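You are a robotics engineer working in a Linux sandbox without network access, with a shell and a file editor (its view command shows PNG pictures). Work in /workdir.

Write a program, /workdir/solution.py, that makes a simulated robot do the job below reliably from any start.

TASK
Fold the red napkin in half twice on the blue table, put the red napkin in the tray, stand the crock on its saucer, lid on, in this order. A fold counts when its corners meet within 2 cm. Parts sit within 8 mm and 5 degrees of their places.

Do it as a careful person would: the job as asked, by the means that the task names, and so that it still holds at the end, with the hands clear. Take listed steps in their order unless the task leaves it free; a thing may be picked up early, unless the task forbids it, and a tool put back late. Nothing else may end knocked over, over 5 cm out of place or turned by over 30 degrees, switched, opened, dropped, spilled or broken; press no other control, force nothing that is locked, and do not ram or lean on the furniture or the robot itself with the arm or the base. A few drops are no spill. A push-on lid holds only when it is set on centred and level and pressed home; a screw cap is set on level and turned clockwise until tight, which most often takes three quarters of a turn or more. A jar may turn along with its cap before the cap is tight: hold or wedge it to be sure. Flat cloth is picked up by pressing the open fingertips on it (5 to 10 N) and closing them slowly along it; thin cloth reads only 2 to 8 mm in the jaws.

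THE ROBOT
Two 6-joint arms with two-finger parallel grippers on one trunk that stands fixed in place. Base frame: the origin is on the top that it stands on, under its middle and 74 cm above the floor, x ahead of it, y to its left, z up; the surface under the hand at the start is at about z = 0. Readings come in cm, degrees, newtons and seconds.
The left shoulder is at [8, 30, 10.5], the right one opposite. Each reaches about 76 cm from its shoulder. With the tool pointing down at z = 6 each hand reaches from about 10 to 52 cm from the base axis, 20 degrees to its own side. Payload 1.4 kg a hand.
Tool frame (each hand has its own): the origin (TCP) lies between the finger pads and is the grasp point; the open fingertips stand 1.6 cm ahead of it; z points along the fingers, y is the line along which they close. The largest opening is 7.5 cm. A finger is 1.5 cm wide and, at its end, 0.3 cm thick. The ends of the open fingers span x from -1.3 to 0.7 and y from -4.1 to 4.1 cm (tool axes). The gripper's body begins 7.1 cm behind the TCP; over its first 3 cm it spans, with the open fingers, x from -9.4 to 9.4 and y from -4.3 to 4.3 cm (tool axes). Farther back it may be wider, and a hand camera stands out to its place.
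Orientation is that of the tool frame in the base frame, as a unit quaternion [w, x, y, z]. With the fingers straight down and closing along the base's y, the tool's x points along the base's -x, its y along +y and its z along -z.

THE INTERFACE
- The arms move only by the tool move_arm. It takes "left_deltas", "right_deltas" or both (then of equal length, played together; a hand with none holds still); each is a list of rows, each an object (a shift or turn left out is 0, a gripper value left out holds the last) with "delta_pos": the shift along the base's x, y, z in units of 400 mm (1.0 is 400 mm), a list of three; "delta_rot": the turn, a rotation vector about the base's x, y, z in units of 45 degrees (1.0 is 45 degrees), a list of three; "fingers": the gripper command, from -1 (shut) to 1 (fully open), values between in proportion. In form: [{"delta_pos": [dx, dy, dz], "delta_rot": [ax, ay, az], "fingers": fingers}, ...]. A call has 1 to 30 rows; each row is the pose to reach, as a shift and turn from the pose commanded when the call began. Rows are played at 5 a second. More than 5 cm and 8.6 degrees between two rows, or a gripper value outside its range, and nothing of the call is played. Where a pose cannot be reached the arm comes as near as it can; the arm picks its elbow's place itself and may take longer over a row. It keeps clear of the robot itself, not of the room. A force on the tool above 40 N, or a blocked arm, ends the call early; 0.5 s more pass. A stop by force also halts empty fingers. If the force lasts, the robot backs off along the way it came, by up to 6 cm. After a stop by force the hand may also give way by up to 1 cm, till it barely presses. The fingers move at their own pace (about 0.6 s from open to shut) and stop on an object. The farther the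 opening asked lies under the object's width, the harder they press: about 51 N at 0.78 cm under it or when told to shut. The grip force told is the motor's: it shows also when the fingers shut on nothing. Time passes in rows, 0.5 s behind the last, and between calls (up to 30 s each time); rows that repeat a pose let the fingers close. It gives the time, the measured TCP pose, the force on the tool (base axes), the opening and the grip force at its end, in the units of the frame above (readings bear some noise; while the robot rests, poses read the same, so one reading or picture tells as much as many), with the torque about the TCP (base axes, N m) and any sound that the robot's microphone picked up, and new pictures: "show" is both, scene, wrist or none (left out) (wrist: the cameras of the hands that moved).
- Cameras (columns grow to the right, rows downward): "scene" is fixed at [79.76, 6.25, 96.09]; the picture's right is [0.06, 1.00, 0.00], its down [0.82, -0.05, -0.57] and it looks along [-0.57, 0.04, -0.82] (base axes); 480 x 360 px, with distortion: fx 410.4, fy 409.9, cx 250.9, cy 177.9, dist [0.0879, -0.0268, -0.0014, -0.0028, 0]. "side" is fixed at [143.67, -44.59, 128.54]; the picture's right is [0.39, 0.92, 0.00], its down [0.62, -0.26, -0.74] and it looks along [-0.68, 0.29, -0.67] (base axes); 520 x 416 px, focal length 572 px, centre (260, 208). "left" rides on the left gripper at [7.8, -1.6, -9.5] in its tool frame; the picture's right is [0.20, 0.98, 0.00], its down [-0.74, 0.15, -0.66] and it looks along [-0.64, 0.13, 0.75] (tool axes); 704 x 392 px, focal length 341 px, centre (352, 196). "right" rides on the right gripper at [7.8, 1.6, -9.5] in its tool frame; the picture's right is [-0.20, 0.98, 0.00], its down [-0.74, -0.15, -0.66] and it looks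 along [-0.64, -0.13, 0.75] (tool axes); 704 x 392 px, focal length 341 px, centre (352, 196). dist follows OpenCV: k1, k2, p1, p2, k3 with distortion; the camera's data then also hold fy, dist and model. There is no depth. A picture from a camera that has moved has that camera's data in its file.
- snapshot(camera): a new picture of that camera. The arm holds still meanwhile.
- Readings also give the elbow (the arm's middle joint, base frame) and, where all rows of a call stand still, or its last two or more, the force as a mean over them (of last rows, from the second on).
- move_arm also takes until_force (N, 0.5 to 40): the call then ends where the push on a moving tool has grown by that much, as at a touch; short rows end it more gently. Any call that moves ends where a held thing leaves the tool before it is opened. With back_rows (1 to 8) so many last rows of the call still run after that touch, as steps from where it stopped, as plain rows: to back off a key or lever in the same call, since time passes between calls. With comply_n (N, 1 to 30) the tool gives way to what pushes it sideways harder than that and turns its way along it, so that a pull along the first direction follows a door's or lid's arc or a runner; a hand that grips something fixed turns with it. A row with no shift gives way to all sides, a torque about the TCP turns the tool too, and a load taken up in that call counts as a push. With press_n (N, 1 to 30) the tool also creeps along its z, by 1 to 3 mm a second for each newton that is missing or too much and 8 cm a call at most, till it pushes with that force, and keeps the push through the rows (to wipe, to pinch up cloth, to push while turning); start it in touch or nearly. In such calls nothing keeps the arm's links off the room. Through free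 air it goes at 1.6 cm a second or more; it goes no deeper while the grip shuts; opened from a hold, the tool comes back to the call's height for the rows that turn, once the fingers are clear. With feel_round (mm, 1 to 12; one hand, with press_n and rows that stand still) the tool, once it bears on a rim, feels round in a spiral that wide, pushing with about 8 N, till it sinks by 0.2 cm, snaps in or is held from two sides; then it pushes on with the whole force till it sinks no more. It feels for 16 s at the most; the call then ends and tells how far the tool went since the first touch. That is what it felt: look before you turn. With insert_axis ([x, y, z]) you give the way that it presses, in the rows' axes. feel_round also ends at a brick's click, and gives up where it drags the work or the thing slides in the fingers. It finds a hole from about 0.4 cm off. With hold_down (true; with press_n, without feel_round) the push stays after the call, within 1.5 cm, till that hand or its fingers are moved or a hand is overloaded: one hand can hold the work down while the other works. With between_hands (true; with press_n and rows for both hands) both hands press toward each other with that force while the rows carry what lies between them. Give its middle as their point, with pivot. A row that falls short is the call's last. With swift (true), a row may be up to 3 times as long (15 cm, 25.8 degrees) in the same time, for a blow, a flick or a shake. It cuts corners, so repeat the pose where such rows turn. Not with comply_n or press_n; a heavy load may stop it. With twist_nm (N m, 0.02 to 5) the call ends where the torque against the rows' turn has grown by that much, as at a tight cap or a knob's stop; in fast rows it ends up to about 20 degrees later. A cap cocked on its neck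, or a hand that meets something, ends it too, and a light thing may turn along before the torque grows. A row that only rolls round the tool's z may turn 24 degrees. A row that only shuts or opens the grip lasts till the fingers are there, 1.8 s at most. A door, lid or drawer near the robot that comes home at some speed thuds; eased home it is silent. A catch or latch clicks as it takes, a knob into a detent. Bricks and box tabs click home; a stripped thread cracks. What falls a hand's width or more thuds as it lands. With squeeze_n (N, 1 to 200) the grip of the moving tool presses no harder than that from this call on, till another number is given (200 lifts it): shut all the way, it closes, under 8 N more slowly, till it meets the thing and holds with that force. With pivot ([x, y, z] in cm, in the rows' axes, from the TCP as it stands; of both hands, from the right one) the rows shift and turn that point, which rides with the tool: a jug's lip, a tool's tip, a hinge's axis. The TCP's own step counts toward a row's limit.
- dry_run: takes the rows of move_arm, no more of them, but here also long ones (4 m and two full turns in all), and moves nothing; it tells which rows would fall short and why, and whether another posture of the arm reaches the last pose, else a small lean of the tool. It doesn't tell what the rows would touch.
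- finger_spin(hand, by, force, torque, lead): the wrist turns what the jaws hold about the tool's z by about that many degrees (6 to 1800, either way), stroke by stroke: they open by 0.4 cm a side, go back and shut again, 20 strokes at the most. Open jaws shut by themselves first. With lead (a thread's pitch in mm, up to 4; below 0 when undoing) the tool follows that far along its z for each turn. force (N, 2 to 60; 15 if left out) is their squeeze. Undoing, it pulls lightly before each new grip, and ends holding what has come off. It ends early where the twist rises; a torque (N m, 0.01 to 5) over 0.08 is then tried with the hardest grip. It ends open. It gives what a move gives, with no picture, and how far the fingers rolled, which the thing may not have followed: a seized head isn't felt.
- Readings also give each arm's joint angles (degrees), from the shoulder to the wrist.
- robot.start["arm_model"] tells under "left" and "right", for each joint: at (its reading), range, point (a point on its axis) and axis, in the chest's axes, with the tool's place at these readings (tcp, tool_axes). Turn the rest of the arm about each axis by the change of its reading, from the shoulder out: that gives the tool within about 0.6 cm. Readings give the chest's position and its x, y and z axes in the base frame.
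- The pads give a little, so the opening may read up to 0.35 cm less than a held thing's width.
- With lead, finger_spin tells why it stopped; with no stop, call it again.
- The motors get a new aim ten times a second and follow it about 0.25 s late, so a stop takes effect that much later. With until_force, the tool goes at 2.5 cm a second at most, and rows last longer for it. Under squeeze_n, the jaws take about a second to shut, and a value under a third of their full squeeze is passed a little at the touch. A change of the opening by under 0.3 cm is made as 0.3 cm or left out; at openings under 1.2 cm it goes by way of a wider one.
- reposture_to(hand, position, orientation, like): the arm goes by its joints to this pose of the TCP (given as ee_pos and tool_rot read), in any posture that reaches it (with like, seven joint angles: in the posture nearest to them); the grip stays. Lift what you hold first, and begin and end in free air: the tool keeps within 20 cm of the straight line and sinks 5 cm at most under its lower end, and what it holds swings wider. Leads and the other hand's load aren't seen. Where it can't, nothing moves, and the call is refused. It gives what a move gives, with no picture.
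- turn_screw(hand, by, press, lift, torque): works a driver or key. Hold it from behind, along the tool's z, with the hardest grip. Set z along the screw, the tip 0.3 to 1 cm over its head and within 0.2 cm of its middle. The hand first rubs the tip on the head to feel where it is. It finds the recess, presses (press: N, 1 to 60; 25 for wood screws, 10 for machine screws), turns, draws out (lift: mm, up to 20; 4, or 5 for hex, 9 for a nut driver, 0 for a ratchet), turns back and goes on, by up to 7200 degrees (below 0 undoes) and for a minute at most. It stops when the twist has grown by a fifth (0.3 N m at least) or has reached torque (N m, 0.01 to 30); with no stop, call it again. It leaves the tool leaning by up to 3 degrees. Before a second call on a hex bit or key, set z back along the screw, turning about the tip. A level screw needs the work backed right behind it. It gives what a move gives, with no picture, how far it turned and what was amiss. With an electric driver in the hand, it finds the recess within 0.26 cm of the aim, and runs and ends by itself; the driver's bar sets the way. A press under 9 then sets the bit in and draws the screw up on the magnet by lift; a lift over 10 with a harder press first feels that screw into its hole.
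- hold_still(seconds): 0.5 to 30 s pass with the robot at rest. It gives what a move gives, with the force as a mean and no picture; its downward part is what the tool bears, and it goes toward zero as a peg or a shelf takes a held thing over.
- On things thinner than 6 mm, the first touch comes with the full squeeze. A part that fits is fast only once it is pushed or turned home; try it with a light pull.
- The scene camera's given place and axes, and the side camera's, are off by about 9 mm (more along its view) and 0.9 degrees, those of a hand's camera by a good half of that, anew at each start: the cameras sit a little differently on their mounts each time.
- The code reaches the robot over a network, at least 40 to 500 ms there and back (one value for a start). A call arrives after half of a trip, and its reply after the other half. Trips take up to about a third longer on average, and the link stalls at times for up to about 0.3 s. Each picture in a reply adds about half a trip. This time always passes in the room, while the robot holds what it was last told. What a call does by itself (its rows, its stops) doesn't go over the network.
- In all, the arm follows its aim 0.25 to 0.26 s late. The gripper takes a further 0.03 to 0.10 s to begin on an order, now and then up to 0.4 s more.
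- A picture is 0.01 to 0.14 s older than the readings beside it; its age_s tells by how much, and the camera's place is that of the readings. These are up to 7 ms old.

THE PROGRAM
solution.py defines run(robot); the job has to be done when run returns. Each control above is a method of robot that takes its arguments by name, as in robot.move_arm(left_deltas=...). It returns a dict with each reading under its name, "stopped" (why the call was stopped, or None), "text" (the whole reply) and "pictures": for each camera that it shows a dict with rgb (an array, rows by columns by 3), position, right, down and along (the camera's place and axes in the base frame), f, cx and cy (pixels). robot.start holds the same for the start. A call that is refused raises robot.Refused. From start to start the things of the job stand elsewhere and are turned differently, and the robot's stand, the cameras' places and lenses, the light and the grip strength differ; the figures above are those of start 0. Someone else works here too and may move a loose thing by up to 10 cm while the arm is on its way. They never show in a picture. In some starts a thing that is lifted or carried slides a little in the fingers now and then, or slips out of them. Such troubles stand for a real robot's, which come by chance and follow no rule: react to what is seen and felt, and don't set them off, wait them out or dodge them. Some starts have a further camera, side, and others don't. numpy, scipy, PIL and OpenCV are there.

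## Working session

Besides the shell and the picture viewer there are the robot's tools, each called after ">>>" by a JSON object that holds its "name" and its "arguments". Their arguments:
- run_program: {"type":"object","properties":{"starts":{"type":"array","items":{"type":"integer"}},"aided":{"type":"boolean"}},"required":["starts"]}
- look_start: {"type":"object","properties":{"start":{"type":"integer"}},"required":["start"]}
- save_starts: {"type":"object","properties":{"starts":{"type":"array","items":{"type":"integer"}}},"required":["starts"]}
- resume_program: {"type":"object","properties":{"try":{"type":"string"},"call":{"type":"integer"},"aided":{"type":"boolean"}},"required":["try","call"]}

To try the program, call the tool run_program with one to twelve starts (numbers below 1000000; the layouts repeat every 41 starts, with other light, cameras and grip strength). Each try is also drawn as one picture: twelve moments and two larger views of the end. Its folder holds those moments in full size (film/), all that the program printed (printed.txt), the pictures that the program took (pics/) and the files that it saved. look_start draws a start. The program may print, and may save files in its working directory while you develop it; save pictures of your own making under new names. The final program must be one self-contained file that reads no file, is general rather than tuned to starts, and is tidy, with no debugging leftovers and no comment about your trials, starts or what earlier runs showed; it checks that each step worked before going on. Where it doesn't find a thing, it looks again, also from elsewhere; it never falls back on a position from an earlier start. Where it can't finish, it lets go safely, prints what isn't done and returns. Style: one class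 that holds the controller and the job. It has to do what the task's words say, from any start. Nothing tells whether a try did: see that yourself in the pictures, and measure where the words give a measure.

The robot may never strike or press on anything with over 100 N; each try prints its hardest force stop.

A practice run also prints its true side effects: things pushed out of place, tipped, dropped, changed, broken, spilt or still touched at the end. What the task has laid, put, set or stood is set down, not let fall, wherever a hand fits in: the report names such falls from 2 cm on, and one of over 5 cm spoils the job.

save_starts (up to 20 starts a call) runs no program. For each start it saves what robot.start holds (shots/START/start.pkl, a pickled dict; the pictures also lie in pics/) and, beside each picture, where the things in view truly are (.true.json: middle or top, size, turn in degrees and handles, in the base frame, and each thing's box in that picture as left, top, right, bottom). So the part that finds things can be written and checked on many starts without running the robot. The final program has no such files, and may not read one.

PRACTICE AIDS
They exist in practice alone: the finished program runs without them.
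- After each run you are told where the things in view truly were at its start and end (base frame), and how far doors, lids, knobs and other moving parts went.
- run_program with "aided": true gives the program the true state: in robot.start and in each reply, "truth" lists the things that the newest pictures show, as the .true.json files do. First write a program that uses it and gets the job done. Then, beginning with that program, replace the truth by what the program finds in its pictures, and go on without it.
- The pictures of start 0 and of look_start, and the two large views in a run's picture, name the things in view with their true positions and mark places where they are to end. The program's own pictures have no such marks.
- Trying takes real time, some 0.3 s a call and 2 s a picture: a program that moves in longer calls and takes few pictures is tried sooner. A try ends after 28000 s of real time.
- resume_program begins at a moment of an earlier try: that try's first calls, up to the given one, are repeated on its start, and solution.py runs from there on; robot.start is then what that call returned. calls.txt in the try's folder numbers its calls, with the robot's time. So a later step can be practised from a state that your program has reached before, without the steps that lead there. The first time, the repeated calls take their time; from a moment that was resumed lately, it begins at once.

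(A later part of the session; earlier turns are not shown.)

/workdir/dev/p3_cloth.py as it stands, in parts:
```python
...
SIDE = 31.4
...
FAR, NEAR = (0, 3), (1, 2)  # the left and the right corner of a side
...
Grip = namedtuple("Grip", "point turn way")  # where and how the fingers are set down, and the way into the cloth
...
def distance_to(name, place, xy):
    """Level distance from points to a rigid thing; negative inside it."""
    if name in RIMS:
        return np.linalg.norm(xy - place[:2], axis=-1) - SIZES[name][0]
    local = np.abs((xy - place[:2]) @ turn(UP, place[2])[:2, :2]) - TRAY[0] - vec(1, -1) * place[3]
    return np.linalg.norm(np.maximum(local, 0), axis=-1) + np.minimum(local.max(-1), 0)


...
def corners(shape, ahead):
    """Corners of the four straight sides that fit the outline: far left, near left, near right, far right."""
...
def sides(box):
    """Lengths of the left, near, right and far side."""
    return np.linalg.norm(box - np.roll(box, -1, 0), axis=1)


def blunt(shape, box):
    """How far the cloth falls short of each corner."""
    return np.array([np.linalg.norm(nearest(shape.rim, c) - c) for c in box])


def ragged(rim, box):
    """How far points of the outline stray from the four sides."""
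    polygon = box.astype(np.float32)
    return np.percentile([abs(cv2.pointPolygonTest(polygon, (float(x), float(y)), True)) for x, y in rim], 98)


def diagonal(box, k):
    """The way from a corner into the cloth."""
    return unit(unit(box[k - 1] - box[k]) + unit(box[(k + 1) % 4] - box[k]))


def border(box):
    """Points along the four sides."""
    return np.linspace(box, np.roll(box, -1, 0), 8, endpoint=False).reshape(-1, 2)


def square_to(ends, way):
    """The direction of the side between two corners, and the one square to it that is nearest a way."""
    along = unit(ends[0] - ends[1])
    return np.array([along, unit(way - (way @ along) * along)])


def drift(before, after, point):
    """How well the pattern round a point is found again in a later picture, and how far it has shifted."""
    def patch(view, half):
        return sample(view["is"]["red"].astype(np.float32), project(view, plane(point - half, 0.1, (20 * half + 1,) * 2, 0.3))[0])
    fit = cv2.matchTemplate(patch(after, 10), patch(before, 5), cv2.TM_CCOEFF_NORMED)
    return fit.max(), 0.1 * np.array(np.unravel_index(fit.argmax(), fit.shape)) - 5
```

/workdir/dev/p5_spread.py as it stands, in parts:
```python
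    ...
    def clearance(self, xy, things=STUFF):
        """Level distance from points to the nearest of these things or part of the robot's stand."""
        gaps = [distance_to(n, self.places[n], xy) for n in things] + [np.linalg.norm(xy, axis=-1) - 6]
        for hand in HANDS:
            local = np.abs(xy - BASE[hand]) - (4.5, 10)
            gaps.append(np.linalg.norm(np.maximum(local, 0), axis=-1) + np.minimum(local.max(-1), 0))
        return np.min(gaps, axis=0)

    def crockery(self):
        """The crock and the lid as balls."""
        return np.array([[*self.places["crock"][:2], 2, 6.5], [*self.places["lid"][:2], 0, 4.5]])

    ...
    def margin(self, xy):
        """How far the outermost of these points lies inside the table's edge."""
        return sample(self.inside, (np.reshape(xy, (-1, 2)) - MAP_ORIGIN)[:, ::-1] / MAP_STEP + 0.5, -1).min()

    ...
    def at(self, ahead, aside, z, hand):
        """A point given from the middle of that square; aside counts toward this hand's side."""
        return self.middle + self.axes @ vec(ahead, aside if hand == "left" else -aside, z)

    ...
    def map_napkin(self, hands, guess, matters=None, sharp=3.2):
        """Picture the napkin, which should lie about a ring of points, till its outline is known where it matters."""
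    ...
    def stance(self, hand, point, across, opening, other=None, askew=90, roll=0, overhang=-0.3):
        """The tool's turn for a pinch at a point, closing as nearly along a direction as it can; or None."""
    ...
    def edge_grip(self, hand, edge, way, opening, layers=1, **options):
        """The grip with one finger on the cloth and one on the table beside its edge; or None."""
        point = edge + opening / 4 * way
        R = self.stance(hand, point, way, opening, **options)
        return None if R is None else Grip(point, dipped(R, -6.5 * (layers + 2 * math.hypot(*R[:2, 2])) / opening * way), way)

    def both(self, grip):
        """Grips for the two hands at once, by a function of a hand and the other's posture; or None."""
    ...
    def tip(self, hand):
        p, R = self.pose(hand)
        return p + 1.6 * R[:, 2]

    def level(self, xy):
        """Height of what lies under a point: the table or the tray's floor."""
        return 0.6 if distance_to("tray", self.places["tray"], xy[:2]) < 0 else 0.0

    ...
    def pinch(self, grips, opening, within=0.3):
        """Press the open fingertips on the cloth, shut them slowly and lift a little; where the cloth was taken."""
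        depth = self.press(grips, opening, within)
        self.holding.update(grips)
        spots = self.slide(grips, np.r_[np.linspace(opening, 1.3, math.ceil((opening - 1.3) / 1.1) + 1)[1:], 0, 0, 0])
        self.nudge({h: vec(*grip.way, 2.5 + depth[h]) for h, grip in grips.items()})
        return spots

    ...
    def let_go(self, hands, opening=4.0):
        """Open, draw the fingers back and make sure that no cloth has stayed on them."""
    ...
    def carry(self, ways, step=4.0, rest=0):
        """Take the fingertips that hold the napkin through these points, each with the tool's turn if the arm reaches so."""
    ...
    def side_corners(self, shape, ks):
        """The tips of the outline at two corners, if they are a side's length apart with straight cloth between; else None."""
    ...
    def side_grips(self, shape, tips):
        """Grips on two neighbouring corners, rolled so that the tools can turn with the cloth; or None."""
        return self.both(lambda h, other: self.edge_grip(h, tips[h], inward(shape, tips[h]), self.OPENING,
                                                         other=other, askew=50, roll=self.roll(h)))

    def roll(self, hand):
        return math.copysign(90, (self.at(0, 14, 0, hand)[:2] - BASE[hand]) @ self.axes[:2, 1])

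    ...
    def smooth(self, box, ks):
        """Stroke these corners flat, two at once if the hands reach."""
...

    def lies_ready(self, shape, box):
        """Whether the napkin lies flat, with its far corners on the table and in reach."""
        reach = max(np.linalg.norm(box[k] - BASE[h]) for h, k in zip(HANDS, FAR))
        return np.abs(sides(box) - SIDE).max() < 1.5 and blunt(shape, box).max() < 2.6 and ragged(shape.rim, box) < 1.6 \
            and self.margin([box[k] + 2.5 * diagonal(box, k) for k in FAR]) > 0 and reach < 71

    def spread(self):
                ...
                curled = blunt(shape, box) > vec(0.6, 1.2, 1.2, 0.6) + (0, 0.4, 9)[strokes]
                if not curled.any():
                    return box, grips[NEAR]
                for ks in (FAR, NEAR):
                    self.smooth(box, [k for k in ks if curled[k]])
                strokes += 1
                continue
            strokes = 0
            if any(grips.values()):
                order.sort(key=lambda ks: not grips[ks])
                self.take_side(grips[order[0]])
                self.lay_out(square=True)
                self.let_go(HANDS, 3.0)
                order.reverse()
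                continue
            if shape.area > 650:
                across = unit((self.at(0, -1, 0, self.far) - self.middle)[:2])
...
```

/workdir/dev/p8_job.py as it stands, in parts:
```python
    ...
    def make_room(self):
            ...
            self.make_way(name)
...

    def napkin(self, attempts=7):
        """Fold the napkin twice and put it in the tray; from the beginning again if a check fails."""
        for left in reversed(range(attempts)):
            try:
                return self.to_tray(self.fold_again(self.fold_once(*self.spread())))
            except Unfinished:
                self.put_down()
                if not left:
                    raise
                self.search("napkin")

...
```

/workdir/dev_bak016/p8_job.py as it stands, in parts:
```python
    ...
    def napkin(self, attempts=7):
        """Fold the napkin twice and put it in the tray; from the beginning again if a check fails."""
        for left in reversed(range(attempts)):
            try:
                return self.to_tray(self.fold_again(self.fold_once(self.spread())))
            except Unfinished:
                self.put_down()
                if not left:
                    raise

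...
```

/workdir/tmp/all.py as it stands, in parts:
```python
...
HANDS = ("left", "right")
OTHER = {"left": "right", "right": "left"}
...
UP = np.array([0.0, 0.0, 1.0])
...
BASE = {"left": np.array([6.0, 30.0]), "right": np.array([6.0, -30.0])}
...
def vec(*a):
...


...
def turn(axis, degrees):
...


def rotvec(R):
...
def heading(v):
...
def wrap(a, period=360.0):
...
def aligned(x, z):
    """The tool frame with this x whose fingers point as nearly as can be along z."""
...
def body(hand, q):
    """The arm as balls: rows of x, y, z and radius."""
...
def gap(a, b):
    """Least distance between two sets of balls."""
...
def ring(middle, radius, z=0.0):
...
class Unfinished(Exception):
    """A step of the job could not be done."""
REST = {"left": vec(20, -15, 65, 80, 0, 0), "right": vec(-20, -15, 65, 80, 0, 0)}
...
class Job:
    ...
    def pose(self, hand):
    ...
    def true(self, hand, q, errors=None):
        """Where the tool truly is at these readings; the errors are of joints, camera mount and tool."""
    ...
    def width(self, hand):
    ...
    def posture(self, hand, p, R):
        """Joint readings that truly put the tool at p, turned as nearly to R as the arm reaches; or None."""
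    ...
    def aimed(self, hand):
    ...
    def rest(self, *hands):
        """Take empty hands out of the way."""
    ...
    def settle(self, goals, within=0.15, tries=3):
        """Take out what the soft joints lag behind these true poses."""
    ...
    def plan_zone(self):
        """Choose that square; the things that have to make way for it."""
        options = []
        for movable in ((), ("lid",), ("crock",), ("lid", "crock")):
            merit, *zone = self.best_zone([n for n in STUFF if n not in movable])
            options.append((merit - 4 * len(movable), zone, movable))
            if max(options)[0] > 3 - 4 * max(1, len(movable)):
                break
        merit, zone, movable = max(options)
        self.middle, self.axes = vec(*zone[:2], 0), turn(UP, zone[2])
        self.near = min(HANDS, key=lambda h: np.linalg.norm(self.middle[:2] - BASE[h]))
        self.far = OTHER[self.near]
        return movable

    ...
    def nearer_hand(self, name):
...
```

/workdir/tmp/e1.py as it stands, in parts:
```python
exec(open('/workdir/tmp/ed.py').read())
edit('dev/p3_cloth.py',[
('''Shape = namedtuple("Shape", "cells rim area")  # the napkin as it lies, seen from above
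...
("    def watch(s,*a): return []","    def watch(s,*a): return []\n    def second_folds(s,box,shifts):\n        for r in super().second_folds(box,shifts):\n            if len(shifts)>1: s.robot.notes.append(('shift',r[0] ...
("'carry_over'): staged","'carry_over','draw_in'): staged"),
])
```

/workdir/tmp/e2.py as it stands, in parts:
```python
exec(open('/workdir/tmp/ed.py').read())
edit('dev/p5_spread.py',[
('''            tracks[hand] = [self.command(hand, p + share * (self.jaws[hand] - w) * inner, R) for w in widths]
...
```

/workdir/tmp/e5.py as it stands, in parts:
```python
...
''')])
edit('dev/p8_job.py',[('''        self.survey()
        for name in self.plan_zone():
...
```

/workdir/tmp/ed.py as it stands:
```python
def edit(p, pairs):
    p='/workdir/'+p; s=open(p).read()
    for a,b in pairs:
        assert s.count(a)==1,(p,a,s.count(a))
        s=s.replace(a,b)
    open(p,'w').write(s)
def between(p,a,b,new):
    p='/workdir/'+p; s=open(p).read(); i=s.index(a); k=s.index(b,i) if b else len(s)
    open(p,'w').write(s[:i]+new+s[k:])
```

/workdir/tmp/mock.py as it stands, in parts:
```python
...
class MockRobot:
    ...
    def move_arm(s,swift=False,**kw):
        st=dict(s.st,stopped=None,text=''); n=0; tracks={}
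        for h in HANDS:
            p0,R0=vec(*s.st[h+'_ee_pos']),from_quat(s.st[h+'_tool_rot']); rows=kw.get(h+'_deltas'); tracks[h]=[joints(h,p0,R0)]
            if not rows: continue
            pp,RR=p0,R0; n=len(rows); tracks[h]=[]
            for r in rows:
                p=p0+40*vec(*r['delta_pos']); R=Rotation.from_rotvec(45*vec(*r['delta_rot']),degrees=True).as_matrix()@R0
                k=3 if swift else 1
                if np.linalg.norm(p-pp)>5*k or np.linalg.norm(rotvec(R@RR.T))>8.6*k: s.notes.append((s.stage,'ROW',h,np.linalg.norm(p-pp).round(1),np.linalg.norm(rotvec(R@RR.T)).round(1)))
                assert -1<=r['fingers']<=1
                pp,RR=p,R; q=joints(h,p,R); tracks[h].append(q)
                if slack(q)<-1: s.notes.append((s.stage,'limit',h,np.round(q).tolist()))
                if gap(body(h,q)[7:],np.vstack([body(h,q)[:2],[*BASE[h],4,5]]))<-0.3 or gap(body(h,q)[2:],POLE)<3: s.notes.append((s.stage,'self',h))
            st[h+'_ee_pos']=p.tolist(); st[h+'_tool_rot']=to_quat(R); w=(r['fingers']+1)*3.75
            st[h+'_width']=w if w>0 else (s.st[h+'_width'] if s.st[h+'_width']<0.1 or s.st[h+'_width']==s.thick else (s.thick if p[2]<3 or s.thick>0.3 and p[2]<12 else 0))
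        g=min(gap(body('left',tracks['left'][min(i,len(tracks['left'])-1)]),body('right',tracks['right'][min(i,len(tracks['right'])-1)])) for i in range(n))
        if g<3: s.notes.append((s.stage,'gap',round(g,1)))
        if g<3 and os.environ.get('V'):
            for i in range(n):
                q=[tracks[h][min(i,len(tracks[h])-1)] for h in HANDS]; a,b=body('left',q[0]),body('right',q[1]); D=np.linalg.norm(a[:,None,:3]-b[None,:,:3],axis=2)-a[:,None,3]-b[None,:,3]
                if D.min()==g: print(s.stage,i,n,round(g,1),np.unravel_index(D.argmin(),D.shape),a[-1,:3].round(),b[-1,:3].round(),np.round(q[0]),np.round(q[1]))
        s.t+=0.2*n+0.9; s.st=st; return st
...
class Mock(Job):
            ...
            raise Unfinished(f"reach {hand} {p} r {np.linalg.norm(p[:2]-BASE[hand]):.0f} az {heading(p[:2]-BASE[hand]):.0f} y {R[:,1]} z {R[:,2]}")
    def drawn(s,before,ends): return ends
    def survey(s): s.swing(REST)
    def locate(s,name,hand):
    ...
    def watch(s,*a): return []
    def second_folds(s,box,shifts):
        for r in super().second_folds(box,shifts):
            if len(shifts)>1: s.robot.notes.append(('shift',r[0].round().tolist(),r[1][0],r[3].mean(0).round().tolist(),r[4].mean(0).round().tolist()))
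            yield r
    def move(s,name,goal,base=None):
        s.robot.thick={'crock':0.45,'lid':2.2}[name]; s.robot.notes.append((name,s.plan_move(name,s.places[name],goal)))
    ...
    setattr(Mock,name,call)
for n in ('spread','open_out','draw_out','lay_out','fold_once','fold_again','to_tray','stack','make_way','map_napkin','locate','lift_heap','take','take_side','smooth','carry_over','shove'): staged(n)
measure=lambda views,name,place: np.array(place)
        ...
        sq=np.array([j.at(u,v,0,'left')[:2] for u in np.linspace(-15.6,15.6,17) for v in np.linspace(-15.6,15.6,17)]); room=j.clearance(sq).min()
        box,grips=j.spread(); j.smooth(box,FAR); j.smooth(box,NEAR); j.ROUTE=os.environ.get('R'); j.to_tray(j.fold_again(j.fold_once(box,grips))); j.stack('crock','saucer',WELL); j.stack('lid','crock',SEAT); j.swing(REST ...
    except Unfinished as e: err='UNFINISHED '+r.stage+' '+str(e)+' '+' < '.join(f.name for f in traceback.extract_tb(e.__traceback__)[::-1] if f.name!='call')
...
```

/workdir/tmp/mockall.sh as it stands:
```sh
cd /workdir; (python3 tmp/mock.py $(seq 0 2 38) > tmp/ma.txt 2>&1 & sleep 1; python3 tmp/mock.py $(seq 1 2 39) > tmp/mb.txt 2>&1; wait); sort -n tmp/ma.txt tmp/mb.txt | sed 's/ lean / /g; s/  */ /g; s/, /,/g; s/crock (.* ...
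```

```bash
cd /workdir; cp -r dev dev_bak022; cat > dev/p6_fold.py <<'E'

    # ------------------------------------------------------------ folding

    OPENING, WIDE, LEAN, LOW, EDGE, TILT, CORNER = 4.0, 6.0, 55, 2.0, 4.0, 50, 2

    def landing(self, end, way, x, length):
        """Fingertip poses, with the tool's x about as given, that lay a length of hanging cloth along a way to an end."""
        way, end = vec(*way, 0), vec(*end, self.level(end))
        x = np.cross(UP, way) * np.sign(np.cross(UP, way) @ x)
        stops = ((length + 6.5, length + 3.5, 0), (0.6 * length + 2, 0.5 * length, 0.6), (0.3 * length + 1, 0.25 * length + 0.8, 0.9), (0, self.LOW, 1))
        return [(end - back * way + z * UP, aligned(x, turn(np.cross(UP, way), share * self.LEAN) @ -UP)) for back, z, share in stops]

    def strain(self, hand, stops):
        """By how many degrees the arm must turn the tool away from these fingertip poses; much more if it cannot get there."""
        total = 0
        for p, R in stops:
            q = self.posture(hand, p - 1.6 * R[:, 2], R)
            barred = q is None or gap(body(hand, q)[6:], self.crockery()) < 1
            total += 999 if barred else np.linalg.norm(rotvec(self.true(hand, q)[1] @ R.T))
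        return total

    def lay(self, landings):
        """Lift the napkin till it hangs, lay it down through these poses and let it go."""
        self.carry({h: [(vec(*self.tip(h)[:2], stops[0][0][2] + 3), self.pose(h)[1]), (stops[0][0] + 3 * UP, stops[0][1])]
                    for h, stops in landings.items()}, step=3.0, rest=3)
        self.carry(landings, step=2.2)
        self.release(list(landings))

    def release(self, hands):
        self.let_go(hands, 3.0)

    def folded(self, middle, ahead, length, height):
        """The outline and the corners of the folded napkin."""
        shape = self.map_napkin(HANDS, ring(middle, 0.4 * length + 4, height), sharp=6.0)
        return shape, corners(shape, ahead)

    def check(self, shape, box, length):
        if np.abs(sides(box) - (SIDE / 2, length, SIDE / 2, length)).max() > 1.3 or ragged(shape.rim, box) > 1.0:
            raise Unfinished("the napkin's corners do not meet")

    def halving_grips(self, box):
        """Grips with both fingers on the cloth at the two ends of the flat napkin's middle line; or None."""
        def grip(hand, other):
            R = self.stance(hand, points[hand], across, self.WIDE, other, askew=0)
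            return None if R is None else Grip(points[hand], R, np.zeros(2))
        ends = np.array([box[0] + box[1], box[2] + box[3]]) / 2
        along, across = square_to(ends, box[0] - box[1])
        points = dict(zip(HANDS, ends + np.outer((-2.4, 2.4), along)))
        return self.both(grip)

    def second_fold(self, boxes, costs):
        """The best way to fold the doubled napkin in one of these places: which, the hand, its grip, and the corners of both ends."""
        def awkward(hand, point):
            return max(0, abs(np.linalg.norm(point - BASE[hand]) - 35) - 8)
        options, taker = [], self.nearer_hand("tray")
        for n, box in enumerate(boxes):
            room = min(self.clearance(border(box)).min(), self.margin(box) + 1)
            cost = costs[n] + 3 * max(0, 3.5 - room) + 9 * max(0, 0.5 - room) + awkward(taker, box[list(NEAR)].mean(0))
            for ks in ([0, 1, 3, 2], [3, 2, 0, 1]):
                ends = box[ks].reshape(2, 2, 2).mean(1)
                options += [(cost + awkward(h, ends[0]) + awkward(h, ends[1]), n, h, ks) for h in HANDS]
        for _, n, hand, ks in sorted(options)[:60]:
            start, end = boxes[n][ks].reshape(2, 2, 2)
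            way, rested = square_to(start, end[0] - start[0])[1], REST[OTHER[hand]]
            grip = self.edge_grip(hand, start.mean(0), way, self.EDGE, 2, other=rested, askew=10)
            if grip and self.stance(hand, end.mean(0) - 4 * way, way, 3.0, rested, askew=10) is not None:
                return n, hand, grip, start, end
        raise Unfinished("the doubled napkin is out of reach")

    def fold_once(self, grips):
        """Lift the flat napkin by its middle line, so that its halves hang together, and lay it down; its corners then."""
        span, ahead = np.linalg.norm(grips["left"].point - grips["right"].point) + 0.6, self.axes[:2, 0]
        places = [(u, v) for u in range(-14, 3, 4) for v in range(-6, 7, 3)]
        boxes = [np.array([self.at(u + a, v + b * SIDE / 2, 0, "left")[:2] for a, b in ((13, 1), (-2.7, 1), (-2.7, -1), (13, -1))])
                 for u, v in places]
        landings = [{h: self.landing(self.at(u, v + side * span / 2, 0, "left")[:2], -ahead, grips[h].turn[:, 0], 13)
                     for h, side in zip(HANDS, (1, -1))} for u, v in places]
        n = self.second_fold(boxes, [sum(self.strain(h, stops[h][::3]) for h in HANDS) / 5 for stops in landings])[0]
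        self.pinch(grips, self.WIDE, within=0.15)
        if min(map(self.width, HANDS)) <= 0.11:
            raise Unfinished("the napkin could not be pinched")
        self.lay(landings[n])
        shape, box = self.folded(boxes[n].mean(0), ahead, SIDE, 0.6)
        self.check(shape, box, SIDE)
        return box

    def carry_over(self, hand, spot, start, end):
        """Carry the side between the corners start, pinched at a spot, over to that between the corners end."""
        way = square_to(start + end, end.mean(0) - start.mean(0))[1]
        goal = end[0] + square_to(start, way) @ (spot - start[0]) * (1, -1) @ square_to(end, way) - 0.1 * way
        axis, half = np.cross(UP, vec(*way, 0)), np.linalg.norm(goal - spot) / 2
        x = axis * np.sign(self.pose(hand)[1][:, 0] @ axis)
        stops = [(vec(*(spot + s * (goal - spot)), max(z * half, 2.3)), aligned(x, turn(axis, self.TILT * s) @ -UP))
                 for s, z in ((0.2, 0.45), (0.5, 0.9), (0.75, 0.52), (0.9, 0.25), (1, 0))]
        self.carry({hand: stops}, step=2.2)
        R = self.true(hand, self.aimed(hand))[1]
        self.settle({hand: (stops[-1][0] - 1.6 * R[:, 2], R)}, tries=2)
        self.release([hand])

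    def fold_again(self, box):
        """Carry one end of the doubled napkin over to the other; its corners then, the open one first."""
        for _ in range(3):
            _, hand, grip, start, end = self.second_fold([box], [0])
            self.rest(OTHER[hand])
            spot = self.pinch({hand: grip}, self.EDGE, within=0.15)[hand][:2]
            if 0.33 < self.width(hand) < 0.6:
                break
            self.let_go([hand])
            box = self.folded(box.mean(0), box[0] - box[1], SIDE, 0.6)[1]
        else:
            raise Unfinished("the doubled napkin could not be pinched")
        self.carry_over(hand, spot, start, end)
        return self.quartered(end.mean(0) - SIDE / 4 * grip.way, end[0], 1.0)

    def quartered(self, middle, corner, height):
        """Check the twice folded napkin; its corners, the open one first."""
        shape, box = self.folded(middle, corner - middle, SIDE / 2, height)
        box = np.roll(box, -np.linalg.norm(box - corner, axis=1).argmin(), 0)
        self.loose = box[0]
        self.check(shape, box, SIDE / 2)
        return box

    def to_tray(self, box):
        """Take the quartered napkin by the corner where its folds cross and lay it in the middle of the tray."""
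        hand = self.nearer_hand("tray")
        self.rest(OTHER[hand])
        self.locate("tray", hand)
        tray, k = self.places["tray"], self.CORNER
        grip = self.edge_grip(hand, box[k] + 0.5 * diagonal(box, k), diagonal(box, k), 5.0, 3, other=REST[OTHER[hand]], askew=20)
        if grip is None:
            raise Unfinished("the folded napkin is out of reach")
        options, x = [], grip.turn[:, 0]
        for way in (turn(UP, tray[2] + 45 + 90 * n)[:2, 0] for n in range(4)):
            spin = wrap(heading(way) - heading(-grip.way))
            stops = self.landing(tray[:2] + 7.5 * way, way, turn(UP, spin) @ x, 18.5)
            options.append((self.strain(hand, stops) + abs(spin) / 5, len(options), stops, way))
        _, _, stops, way = min(options)
        self.pinch({hand: grip}, 5.0)
        if self.width(hand) <= 0.11:
            raise Unfinished("the folded napkin could not be pinched")
        self.lay({hand: stops})
        box = self.quartered(tray[:2], tray[:2] + (11, 0, -11)[k] * way, 1.6)
        if distance_to("tray", tray, box).max() > -0.6:
            raise Unfinished("the napkin did not get into the tray")
        return box
E
python3 - <<'E'
exec(open('/workdir/tmp/ed.py').read())
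between('dev/p5_spread.py','    def lies_ready(','            if any(grips.values()):','''    def lies_flat(self, shape, box):
        return np.abs(sides(box) - SIDE).max() < 1.5 and blunt(shape, box).max() < 2.6 and ragged(shape.rim, box) < 1.6

    def spread(self):
        """Lay the napkin out flat; the grips for its first fold."""
        guess, order, strokes = ring(self.places["napkin"], 11, 0.3), [FAR, NEAR], 0
        for _ in range(16):
            shape = self.map_napkin(HANDS, guess)
            if self.disturbed:
                self.make_room()
                continue
            box, guess = corners(shape, self.axes[:, 0]), ring(self.middle, 19, 0.3)
            halving = self.lies_flat(shape, box) and self.halving_grips(box)
            if halving:
                curled = blunt(shape, box) > (1.0, 1.4, 9)[strokes]
                if not curled.any():
                    return halving
                for ks in (FAR, NEAR):
                    self.smooth(box, [k for k in ks if curled[k]])
                strokes += 1
                continue
            strokes = 0
            tips = {ks: self.side_corners(shape, ks) for ks in order}
            grips = {ks: tips[ks] and self.side_grips(shape, tips[ks]) for ks in order}
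''')
edit('dev/p8_job.py',[('self.fold_once(*self.spread())','self.fold_once(self.spread())')])
between('dev/p3_cloth.py','\n\ndef drift(',None,'')
edit('tmp/mock.py',[
("    def drawn(s,before,ends): return ends\n",""),
("""    def second_folds(s,box,shifts):
        for r in super().second_folds(box,shifts):
            if len(shifts)>1: s.robot.notes.append(('shift',r[0].round().tolist(),r[1][0],r[3].mean(0).round().tolist(),r[4].mean(0).round().tolist()))
            yield r
""","""    def second_fold(s,boxes,costs):
        r=super().second_fold(boxes,costs)
        if len(boxes)>1: s.robot.notes.append(('land',round(costs[r[0]]),'room %.1f'%s.clearance(border(boxes[r[0]])).min(),r[1][0],r[3].mean(0).round().tolist(),r[4].mean(0).round().tolist()))
        s.robot.thick=0.2 if len(boxes)>1 else 0.4
        return r
"""),
("'carry_over','shove')","'carry_over')"),
("box,grips=j.spread(); j.smooth(box,FAR); j.smooth(box,NEAR); j.ROUTE=os.environ.get('R'); j.to_tray(j.fold_again(j.fold_once(box,grips)));","j.to_tray(j.fold_again(j.fold_once(j.spread())));"),
("s.thick if p[2]<3 or s.thick>0.3 and p[2]<12","s.thick if p[2]<3.5 or s.thick>0.41 and p[2]<12"),
])
E
tail -c 200 dev/p3_cloth.py; cat tmp/mockall.sh; timeout 500 python3 tmp/mock.py 0 6 7 17
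```

```text
""The direction of the side between two corners, and the one square to it that is nearest a way."""
    along = unit(ends[0] - ends[1])
    return np.array([along, unit(way - (way @ along) * along)])
cd /workdir; (python3 tmp/mock.py $(seq 0 2 38) > tmp/ma.txt 2>&1 & sleep 1; python3 tmp/mock.py $(seq 1 2 39) > tmp/mb.txt 2>&1; wait); sort -n tmp/ma.txt tmp/mb.txt | sed 's/ lean / /g; s/  */ /g; s/, /,/g; s/crock (.*;//' | cut -c1-250
0 [37.5 11.5] 0 l room 3.7 t 274 cpu 5  spread2 lean [1, 1]; land 9 room 4.9 l [37.0, 27.0] [37.0, -4.0]; fold_o2 lean [52, 56]; fold_once gap 3.0; carry_1 lean [32]; to_tra1 lean [55]; crock (right, -1, 0, 0, 0); lid (right, -1, 0, -60, -80);
6 [31. 30.] -5 l room 3.5 t 303 cpu 11  lid (left, -1, 15, -40, -40); spread2 lean [1, 5]; spread self right; land 214 room 3.4 l [39.0, 45.0] [37.0, 14.0]; fold_o2 lean [56, 55]; carry_1 lean [47]; to_tra1 lean [56]; crock (left, 1, 0, 40, 60); lid (left, -1, 15, 0, 0);
7 [38.  16.5] 0 l room 0.9 t 280 cpu 6  spread2 lean [1, 1]; land 13 room 0.8 l [37.0, 1.0] [37.0, 32.0]; fold_o2 lean [41, 56]; fold_once gap -0.3; carry_1 lean [50]; to_tra1 lean [56]; crock (right, -1, 0, -40, -40); lid (right, -1, 15, -40, -40);
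17 [ 32.5 -15.5] 0 r room 3.9 t 345 cpu 10  crock (right, -1, 0, -60, -60); spread2 lean [1, 13]; take_side self right; land 14 room 3.8 r [36.0, 0.0] [36.0, -31.0]; fold_o2 lean [51, 37]; fold_once gap 0.2; carry_1 lean [50]; to_tra1 lean [56]; crock (right, -1, 20, 20, -20); lid (left, -1, 5, 0, 0);
```

```bash
cd /workdir; python3 - <<'E'
exec(open('/workdir/tmp/ed.py').read())
edit('dev/p6_fold.py',[
('''    def landing(self, end, way, x, length):
        """Fingertip poses, with the tool's x about as given, that lay a length of hanging cloth along a way to an end."""
        way, end = vec(*way, 0), vec(*end, self.level(end))
        x = np.cross(UP, way) * np.sign(np.cross(UP, way) @ x)
''','''    def landing(self, end, way, R, length):
        """Fingertip poses, leaning more and more from the turn R, that lay a length of hanging cloth along a way to an end."""
        way, end = vec(*way, 0), vec(*end, self.level(end))
'''),
('aligned(x, turn(np.cross(UP, way), share * self.LEAN) @ -UP)) for back','turn(np.cross(UP, way), share * self.LEAN) @ R) for back'),
('''        span, ahead = np.linalg.norm(grips["left"].point - grips["right"].point) + 0.6, self.axes[:2, 0]
''','''        line, ahead = grips["left"].point - grips["right"].point, self.axes[:2, 0]
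        span, spin = np.linalg.norm(line) + 0.6, turn(UP, heading(self.axes[:, 1]) - heading(line))
'''),
('-ahead, grips[h].turn[:, 0], 13)','-ahead, spin @ grips[h].turn, 13)'),
('options, x = [], grip.turn[:, 0]','options = []'),
('turn(UP, spin) @ x, 18.5)','turn(UP, spin) @ grip.turn, 18.5)'),
])
E
timeout 570 bash tmp/mockall.sh
```

```text
0 [37.5 11.5] 0 l room 3.7 t 274 cpu 5 spread2 [1,1]; land 9 room 4.9 l [37.0,27.0] [37.0,-4.0]; fold_o2 [52,56]; fold_once gap 3.0; carry_1 [32]; to_tra1 [59]; 
1 [ 32.5 -27.5] 5 r room 3.6 t 202 cpu 5 UNFINISHED to_tray the folded napkin is out of reach to_tray < <module> open_out self left; spread2 [1,1]; land 14 room 3.6 r [38.0,-11.0] [41.0,-43.0]; fold_o2 [51,56]; carry_1 [46];
2 [32. 12.5] 0 l room 4.2 t 279 cpu 6 spread2 [12,1]; take_side self left; land 11 room 4.8 l [35.0,28.0] [35.0,-3.0]; fold_o2 [47,51]; fold_once gap 2.5; carry_1 [32]; to_tra1 [59]; 
3 [33. 9.5] 0 l room 2.9 t 280 cpu 5 spread2 [1,1]; land 8 room 4.5 l [36.0,22.0] [36.0,-9.0]; fold_o2 [56,56]; carry_1 [29]; to_tra1 [47]; 
4 [33. 9.] -5 l room 1.8 t 280 cpu 5 spread2 [1,1]; land 7 room 5.9 l [37.0,21.0] [35.0,-10.0]; fold_o2 [56,56]; fold_once gap 2.5; carry_1 [31]; to_tra1 [59]; 
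5 [37. 13.5] 0 l room 4.1 t 272 cpu 5 spread2 [1,1]; land 11 room 8.8 l [36.0,29.0] [36.0,-2.0]; fold_o2 [47,56]; fold_once gap -1.6; carry_1 [33]; to_tra1 [59]; 
6 [31. 30.] -5 l room 3.5 t 305 cpu 11 lid (left,-1,15,-40,-40); spread2 [1,5]; spread self right; land 15 room 0.4 l [39.0,42.0] [36.0,11.0]; fold_o2 [56,40]; carry_1 [45]; to_tra1 [60]; 
7 [38. 16.5] 0 l room 0.9 t 280 cpu 6 spread2 [1,1]; land 12 room 0.8 l [37.0,1.0] [37.0,32.0]; fold_o2 [41,56]; fold_once gap 2.3; carry_1 [50]; to_tra1 [60]; 
8 [ 31.5 -27.5] 5 r room 3.6 t 211 cpu 5 UNFINISHED to_tray the folded napkin is out of reach to_tray < <module> lay_out self left; spread2 [1,1]; land 15 room 3.6 r [37.0,-11.0] [40.0,-43.0]; fold_o2 [45,56]; carry_1 [46];
9 [37.5 0. ] 0 l room 4.0 t 284 cpu 5 spread2 [1,1]; land 6 room 4.3 l [33.0,19.0] [33.0,-13.0]; fold_o2 [56,56]; fold_once gap 1.1; carry_1 [25]; to_tra1 [60]; 
10 [ 33. -21.] 0 r room 3.4 t 202 cpu 4 UNFINISHED to_tray the folded napkin is out of reach to_tray < <module> spread2 [4,9]; land 12 room 3.3 r [40.0,-5.0] [40.0,-37.0]; fold_o2 [56,56]; carry_1 [50];
11 [38. 0.] 0 l room 3.5 t 282 cpu 5 spread2 [1,1]; land 6 room 4.1 r [33.0,13.0] [33.0,-19.0]; fold_o2 [56,56]; fold_once gap 2.4; carry_1 [50]; to_tra1 [60]; 
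12 [37.5 12. ] 0 l room 0.1 t 280 cpu 5 spread NOGRIP; spread2 [1,1]; land 16 room 0.0 l [33.0,-4.0] [33.0,28.0]; fold_once gap 1.9; fold_o2 [40,43]; map_napkin gap 2.8; carry_1 [50]; to_tra1 [60]; 
13 [38.5 13.5] 0 l room 2.8 t 278 cpu 5 spread2 [1,1]; land 13 room 5.7 l [38.0,32.0] [38.0,1.0]; fold_o2 [46,56]; fold_once gap 1.5; carry_1 [36]; to_tra1 [59]; 
14 [32.5 21.5] 0 l room 3.8 t 308 cpu 8 lid (left,-1,0,0,0); spread2 [6,1]; land 12 room 6.3 l [40.0,34.0] [40.0,3.0]; fold_o2 [52,56]; carry_1 [38]; to_tra1 [60]; 
15 [33.5 9. ] 0 l room 2.9 t 282 cpu 5 spread2 [1,1]; land 7 room 5.8 l [33.0,22.0] [33.0,-10.0]; fold_o2 [56,50]; fold_once gap -1.4; map_napkin gap 2.8; carry_1 [26]; to_tra1 [47]; 
16 [30. -1.] 0 r room 3.2 t 290 cpu 5 spread2 [1,1]; land 6 room 3.1 r [33.0,15.0] [33.0,-17.0]; fold_o2 [56,56]; map_napkin self right; carry_1 [50]; to_tra1 [55]; 
17 [ 32.5 -15.5] 0 r room 3.9 t 345 cpu 9 
18 [ 35.5 -18.5] 0 r room 0.6 t 281 cpu 5 spread2 [1,1]; land 13 room 0.5 r [43.0,-34.0] [43.0,-3.0]; fold_o2 [56,56]; carry_1 [39]; to_tra1 [58]; 
19 [30.5 16. ] 0 l room 0.8 t 280 cpu 8 spread2 [5,3]; land 12 room 0.7 l [38.0,0.0] [38.0,32.0]; fold_o2 [47,56]; fold_once gap 1.4; carry_1 [50]; to_tra1 [36]; 
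20 [29.5 29. ] -5 l room 1.6 t 282 cpu 9 lay_out gap 2.5; lay_out self right; open_out self right; spread2 [1,1]; take_side self right; spread gap 3.0; land 210 room 4.7 l [34.0,47.0] [32.0,16.0]; fold_o2 [56,54]; carry_1 [49]; to_tra1 [71]; 
21 [30. 1.] 0 l room 1.2 t 280 cpu 5 spread2 [1,1]; land 8 room 3.6 r [37.0,14.0] [37.0,-18.0]; fold_o2 [56,56]; carry_1 [50]; to_tra1 [55]; 
22 [33. 9.] 0 l room 3.3 t 276 cpu 5 spread2 [1,1]; land 8 room 3.3 l [36.0,25.0] [36.0,-7.0]; fold_o2 [56,56]; carry_1 [30]; to_tra1 [59]; 
23 [35. 11.] 0 l room 1.4 t 273 cpu 5 spread2 [1,1]; land 7 room 4.3 l [34.0,24.0] [34.0,-8.0]; fold_o2 [56,56]; fold_once gap 1.0; carry_1 [28]; to_tra1 [47]; 
24 [ 32.5 -21.5] 0 r room 3.9 t 201 cpu 4 UNFINISHED to_tray the folded napkin is out of reach to_tray < <module> spread2 [1,6]; land 12 room 3.8 r [40.0,-6.0] [40.0,-37.0]; fold_o2 [56,56]; carry_1 [50];
25 [29. 7.5] 0 l room 2.7 t 281 cpu 6 spread2 [3,15]; spread gap 1.8; land 11 room 3.8 l [36.0,29.0] [36.0,-2.0]; fold_o2 [47,56]; fold_once gap -1.6; carry_1 [33]; to_tra1 [59]; 
26 [37. 3.5] 0 l room 3.8 t 288 cpu 5 spread2 [1,1]; land 6 room 3.8 l [32.0,19.0] [32.0,-12.0]; fold_o2 [56,51]; fold_once gap -1.2; map_napkin gap 2.7; carry_1 [25]; to_tra1 [60]; 
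27 [34. 9.5] 0 l room 2.4 t 284 cpu 5 spread2 [1,1]; land 7 room 5.8 l [33.0,22.0] [33.0,-9.0]; fold_o2 [56,53]; fold_once gap 0.0; carry_1 [27]; to_tra1 [47]; 
28 [35.5 1. ] 0 l room 4.0 t 289 cpu 5 spread2 [1,1]; land 7 room 3.3 l [35.0,20.0] [35.0,-12.0]; fold_o2 [56,56]; carry_1 [27]; to_tra1 [60]; 
29 [33.5 -9. ] 0 r room 2.8 t 312 cpu 6 spread2 [1,1]; land 11 room 4.1 r [33.0,7.0] [33.0,-25.0]; fold_o2 [42,55]; fold_once gap 0.7; carry_1 [50]; to_tra1 [60]; 
30 [36.5 0. ] 0 l room 4.0 t 285 cpu 5 spread2 [1,1]; land 7 room 10.9 r [36.0,10.0] [36.0,-22.0]; fold_o2 [56,56]; carry_1 [50]; to_tra1 [60]; 
31 [ 32. -27.] 5 r room 3.0 t 212 cpu 5 UNFINISHED to_tray the folded napkin is out of reach to_tray < <module> lay_out self left; open_out self left; spread2 [1,1]; land 15 room 3.1 r [38.0,-11.0] [40.0,-42.0]; fold_o2 [47,56]; carry_1 [46];
32 [ 38. -18.5] 0 r room 0.5 t 231 cpu 4 UNFINISHED to_tray the folded napkin is out of reach to_tray < <module> spread2 [1,1]; land 15 room 3.5 r [45.0,-6.0] [45.0,-37.0]; fold_o2 [56,56]; carry_1 [49];
33 [33.5 10. ] 0 l room 2.4 t 283 cpu 5 spread2 [1,1]; land 9 room 2.3 l [37.0,26.0] [37.0,-6.0]; fold_o2 [55,56]; carry_1 [31]; to_tra1 [59]; 
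34 [39.5 -4.5] 0 r room 1.9 t 278 cpu 5 spread2 [1,1]; land 9 room 4.8 r [39.0,8.0] [39.0,-23.0]; fold_o2 [56,56]; carry_1 [50]; to_tra1 [59]; 
35 [ 32.5 -21.5] 0 r room 3.8 t 203 cpu 4 UNFINISHED to_tray the folded napkin is out of reach to_tray < <module> spread2 [1,6]; land 12 room 3.7 r [40.0,-6.0] [40.0,-37.0]; fold_o2 [56,56]; carry_1 [50];
36 [33.5 8.5] 0 l room 2.7 t 278 cpu 5 spread2 [1,1]; land 8 room 3.8 l [37.0,24.0] [37.0,-7.0]; fold_o2 [56,56]; carry_1 [30]; to_tra1 [59]; 
37 [36.5 18. ] -5 l room 3.4 t 279 cpu 5 spread2 [1,1]; land 12 room 4.0 l [41.0,33.0] [38.0,2.0]; fold_o2 [50,56]; carry_1 [40]; to_tra1 [59]; 
38 [30. 33.5] 0 l room 3.6 t 280 cpu 9 spread2 [1,10]; land 16 room 3.5 l [37.0,49.0] [37.0,18.0]; fold_o2 [56,42]; carry_1 [48]; to_tra1 [60]; 
39 [39. 5.] 0 l room 2.3 t 286 cpu 5 spread2 [1,1]; land 6 room 2.3 l [34.0,21.0] [34.0,-11.0]; fold_o2 [56,56]; carry_1 [27]; to_tra1 [60]; 
```

```bash
cd /workdir; python3 - <<'E'
exec(open('/workdir/tmp/ed.py').read())
edit('dev/p6_fold.py',[
('''        options, taker = [], self.nearer_hand("tray")
''','''        options = []
'''),
('''            cost = costs[n] + 3 * max(0, 3.5 - room) + 9 * max(0, 0.5 - room) + awkward(taker, box[list(NEAR)].mean(0))
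''','''            crossing = box[list(NEAR)].mean(0)
            cost = costs[n] + 3 * max(0, 3.5 - room) + 9 * max(0, 0.5 - room) + awkward(self.bearer(crossing), crossing)
'''),
('''    def to_tray(self, box):''','''    def bearer(self, point):
        """The hand that best reaches both a point and the tray."""
        return min(HANDS, key=lambda h: max(np.linalg.norm(point - BASE[h]) + 4, np.linalg.norm(self.places["tray"][:2] - BASE[h])))

    def to_tray(self, box):'''),
('''        hand = self.nearer_hand("tray")
        self.rest(OTHER[hand])
        self.locate("tray", hand)''','''        hand = self.bearer(box[2])
        self.rest(OTHER[hand])
        self.locate("tray", hand)'''),
])
E
V=1 timeout 570 python3 tmp/mock.py 5 15 26 1 10 32 17 20| cut -c1-400
```

```text
fold_once 5 11 -1.6 (np.int64(6), np.int64(5)) [27. 27.  6.] [26. -0.  5.] [-34. -35. 152.  37.  19.  62.] [ 75.  44.  78.  78. -39. -25.]
5 [37.  13.5] 0 l room 4.1 t 272 cpu 5  spread2 lean [1, 1]; land 11 room 8.8 l [36.0, 29.0] [36.0, -2.0]; fold_o2 lean [47, 56]; fold_once gap -1.6; carry_1 lean [33]; to_tra1 lean [59]; crock (right, -1, 0, 0, -20); lid (right, -1, 10, 0, 0);
fold_once 5 8 -1.4 (np.int64(5), np.int64(5)) [23. 20.  5.] [23. -7.  6.] [-72. -20. 150.  38.  43.  26.] [ 75.  31.  97.  76. -34. -25.]
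fold_once 0 1 0.9 (np.int64(7), np.int64(6)) [23. 20. 10.] [23. -7. 11.] [-78. -31. 150.  43.  54.  20.] [ 75.  28.  91.  86. -34. -26.]
map_napkin 0 10 2.8 (np.int64(7), np.int64(6)) [24. 20. 12.] [26. -9. 12.] [-69. -29. 142.  47.  50.  18.] [ 66.  24.  89.  86. -31. -23.]
15 [33.5  9. ] 0 l room 2.9 t 282 cpu 5  spread2 lean [1, 1]; land 7 room 5.8 l [33.0, 22.0] [33.0, -10.0]; fold_o2 lean [56, 50]; fold_once gap -1.4; map_napkin gap 2.8; carry_1 lean [26]; to_tra1 lean [47]; crock (right, -1, 0, 20, 0); stack self right; lid (right, -1, 0, -20, -20);
fold_once 5 8 -1.2 (np.int64(5), np.int64(5)) [22. 17.  5.] [ 23. -10.   6.] [-77. -12. 146.  39.  46.  20.] [ 75.  24. 107.  70. -33. -26.]
fold_once 0 1 1.1 (np.int64(7), np.int64(6)) [22. 17. 10.] [ 23. -10.  11.] [-81. -22. 144.  45.  54.  15.] [ 74.  22.  99.  83. -32. -27.]
map_napkin 0 10 2.7 (np.int64(7), np.int64(6)) [24. 17. 12.] [ 25. -11.  12.] [-72. -21. 137.  48.  49.  14.] [ 66.  18.  96.  83. -29. -24.]
26 [37.   3.5] 0 l room 3.8 t 288 cpu 5  spread2 lean [1, 1]; land 6 room 3.8 l [32.0, 19.0] [32.0, -12.0]; fold_o2 lean [56, 51]; fold_once gap -1.2; map_napkin gap 2.7; carry_1 lean [25]; to_tra1 lean [60]; crock (right, -1, 0, 0, 0); lid (right, -1, 0, -80, -80);
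1 [ 32.5 -27.5] 5 r room 3.6 t 284 cpu 6  open_out self left; spread2 lean [1, 1]; land 14 room 3.6 r [38.0, -11.0] [41.0, -43.0]; fold_o2 lean [51, 56]; carry_1 lean [46]; to_tra1 lean [60]; crock (right, -1, 25, -40, -40); lid (right, -1, 35, -40, -20);
10 [ 33. -21.] 0 r room 3.4 t 279 cpu 5  spread2 lean [4, 9]; land 12 room 3.3 r [40.0, -5.0] [40.0, -37.0]; fold_o2 lean [56, 56]; carry_1 lean [50]; to_tra1 lean [60]; crock (right, -1, 0, -60, -60); lid (right, -1, 0, -80, -80);
32 [ 38.  -18.5] 0 r room 0.5 t 231 cpu 4 UNFINISHED to_tray the folded napkin is out of reach to_tray < <module> spread2 lean [1, 1]; land 15 room 3.5 r [45.0, -6.0] [45.0, -37.0]; fold_o2 lean [56, 56]; carry_1 lean [49];
fold_once 4 5 0.2 (np.int64(5), np.int64(6)) [28. -2. 11.] [ 27. -29.  12.] [-75.  43.  66.  85.  41.  24.] [ 22. -34. 136.  55. -10. -71.]
fold_once 0 1 0.2 (np.int64(5), np.int64(6)) [28. -2. 11.] [ 27. -29.  12.] [-75.  43.  66.  85.  41.  24.] [ 22. -34. 136.  55. -10. -71.]
17 [ 32.5 -15.5] 0 r room 3.9 t 345 cpu 9  crock (right, -1, 0, -60, -60); spread2 lean [1, 13]; take_side self right; land 14 room 3.8 r [36.0, 0.0] [36.0, -31.0]; fold_o2 lean [51, 37]; fold_once gap 0.2; carry_1 lean [50]; to_tra1 lean [61]; crock (right, -1, 20, 20, -20); lid (left, -1, 5, 0, 0);
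lay_out 6 13 2.5 (np.int64(9), np.int64(7)) [33. 31. 23.] [23. 13. 23.] [  6.  -5.  84.  86.   7. -61.] [70. 30. 44. 73. -2. -1.]
lay_out 16 17 3.0 (np.int64(0), np.int64(9)) [17. 45.  3.] [15. 16.  3.] [ 50.  -5. 131.  54.  -0.  10.] [ 74.  41.  71.  67.   0. 111.]
spread 0 1 3.0 (np.int64(0), np.int64(9)) [17. 45.  3.] [15. 16.  3.] [ 50.  -5. 131.  54.  -0.  10.] [ 74.  41.  71.  67.   0. 111.]
spread 2 4 1.2 (np.int64(1), np.int64(9)) [17. 45. 10.] [15. 16. 10.] [ 50.  -9. 119.  70.  -0.  10.] [ 74.  40.  57.  82.   0. 111.]
spread 0 1 1.2 (np.int64(1), np.int64(9)) [17. 45. 12.] [15. 16. 12.] [ 50.  -9. 114.  75.  -0.  10.] [ 74.  39.  54.  85.   0. 111.]
20 [29.5 29. ] -5 l room 1.6 t 282 cpu 9  lay_out gap 2.5; lay_out self right; open_out self right; spread2 lean [1, 1]; take_side self right; spread gap 3.0; land 210 room 4.7 l [34.0, 47.0] [32.0, 16.0]; fold_o2 lean [56, 54]; carry_1 lean [49]; to_tra1 lean [71]; crock (left, 1, 0, 60, 0); stack self left; lid (left, -1, 0, 20, 100);
```

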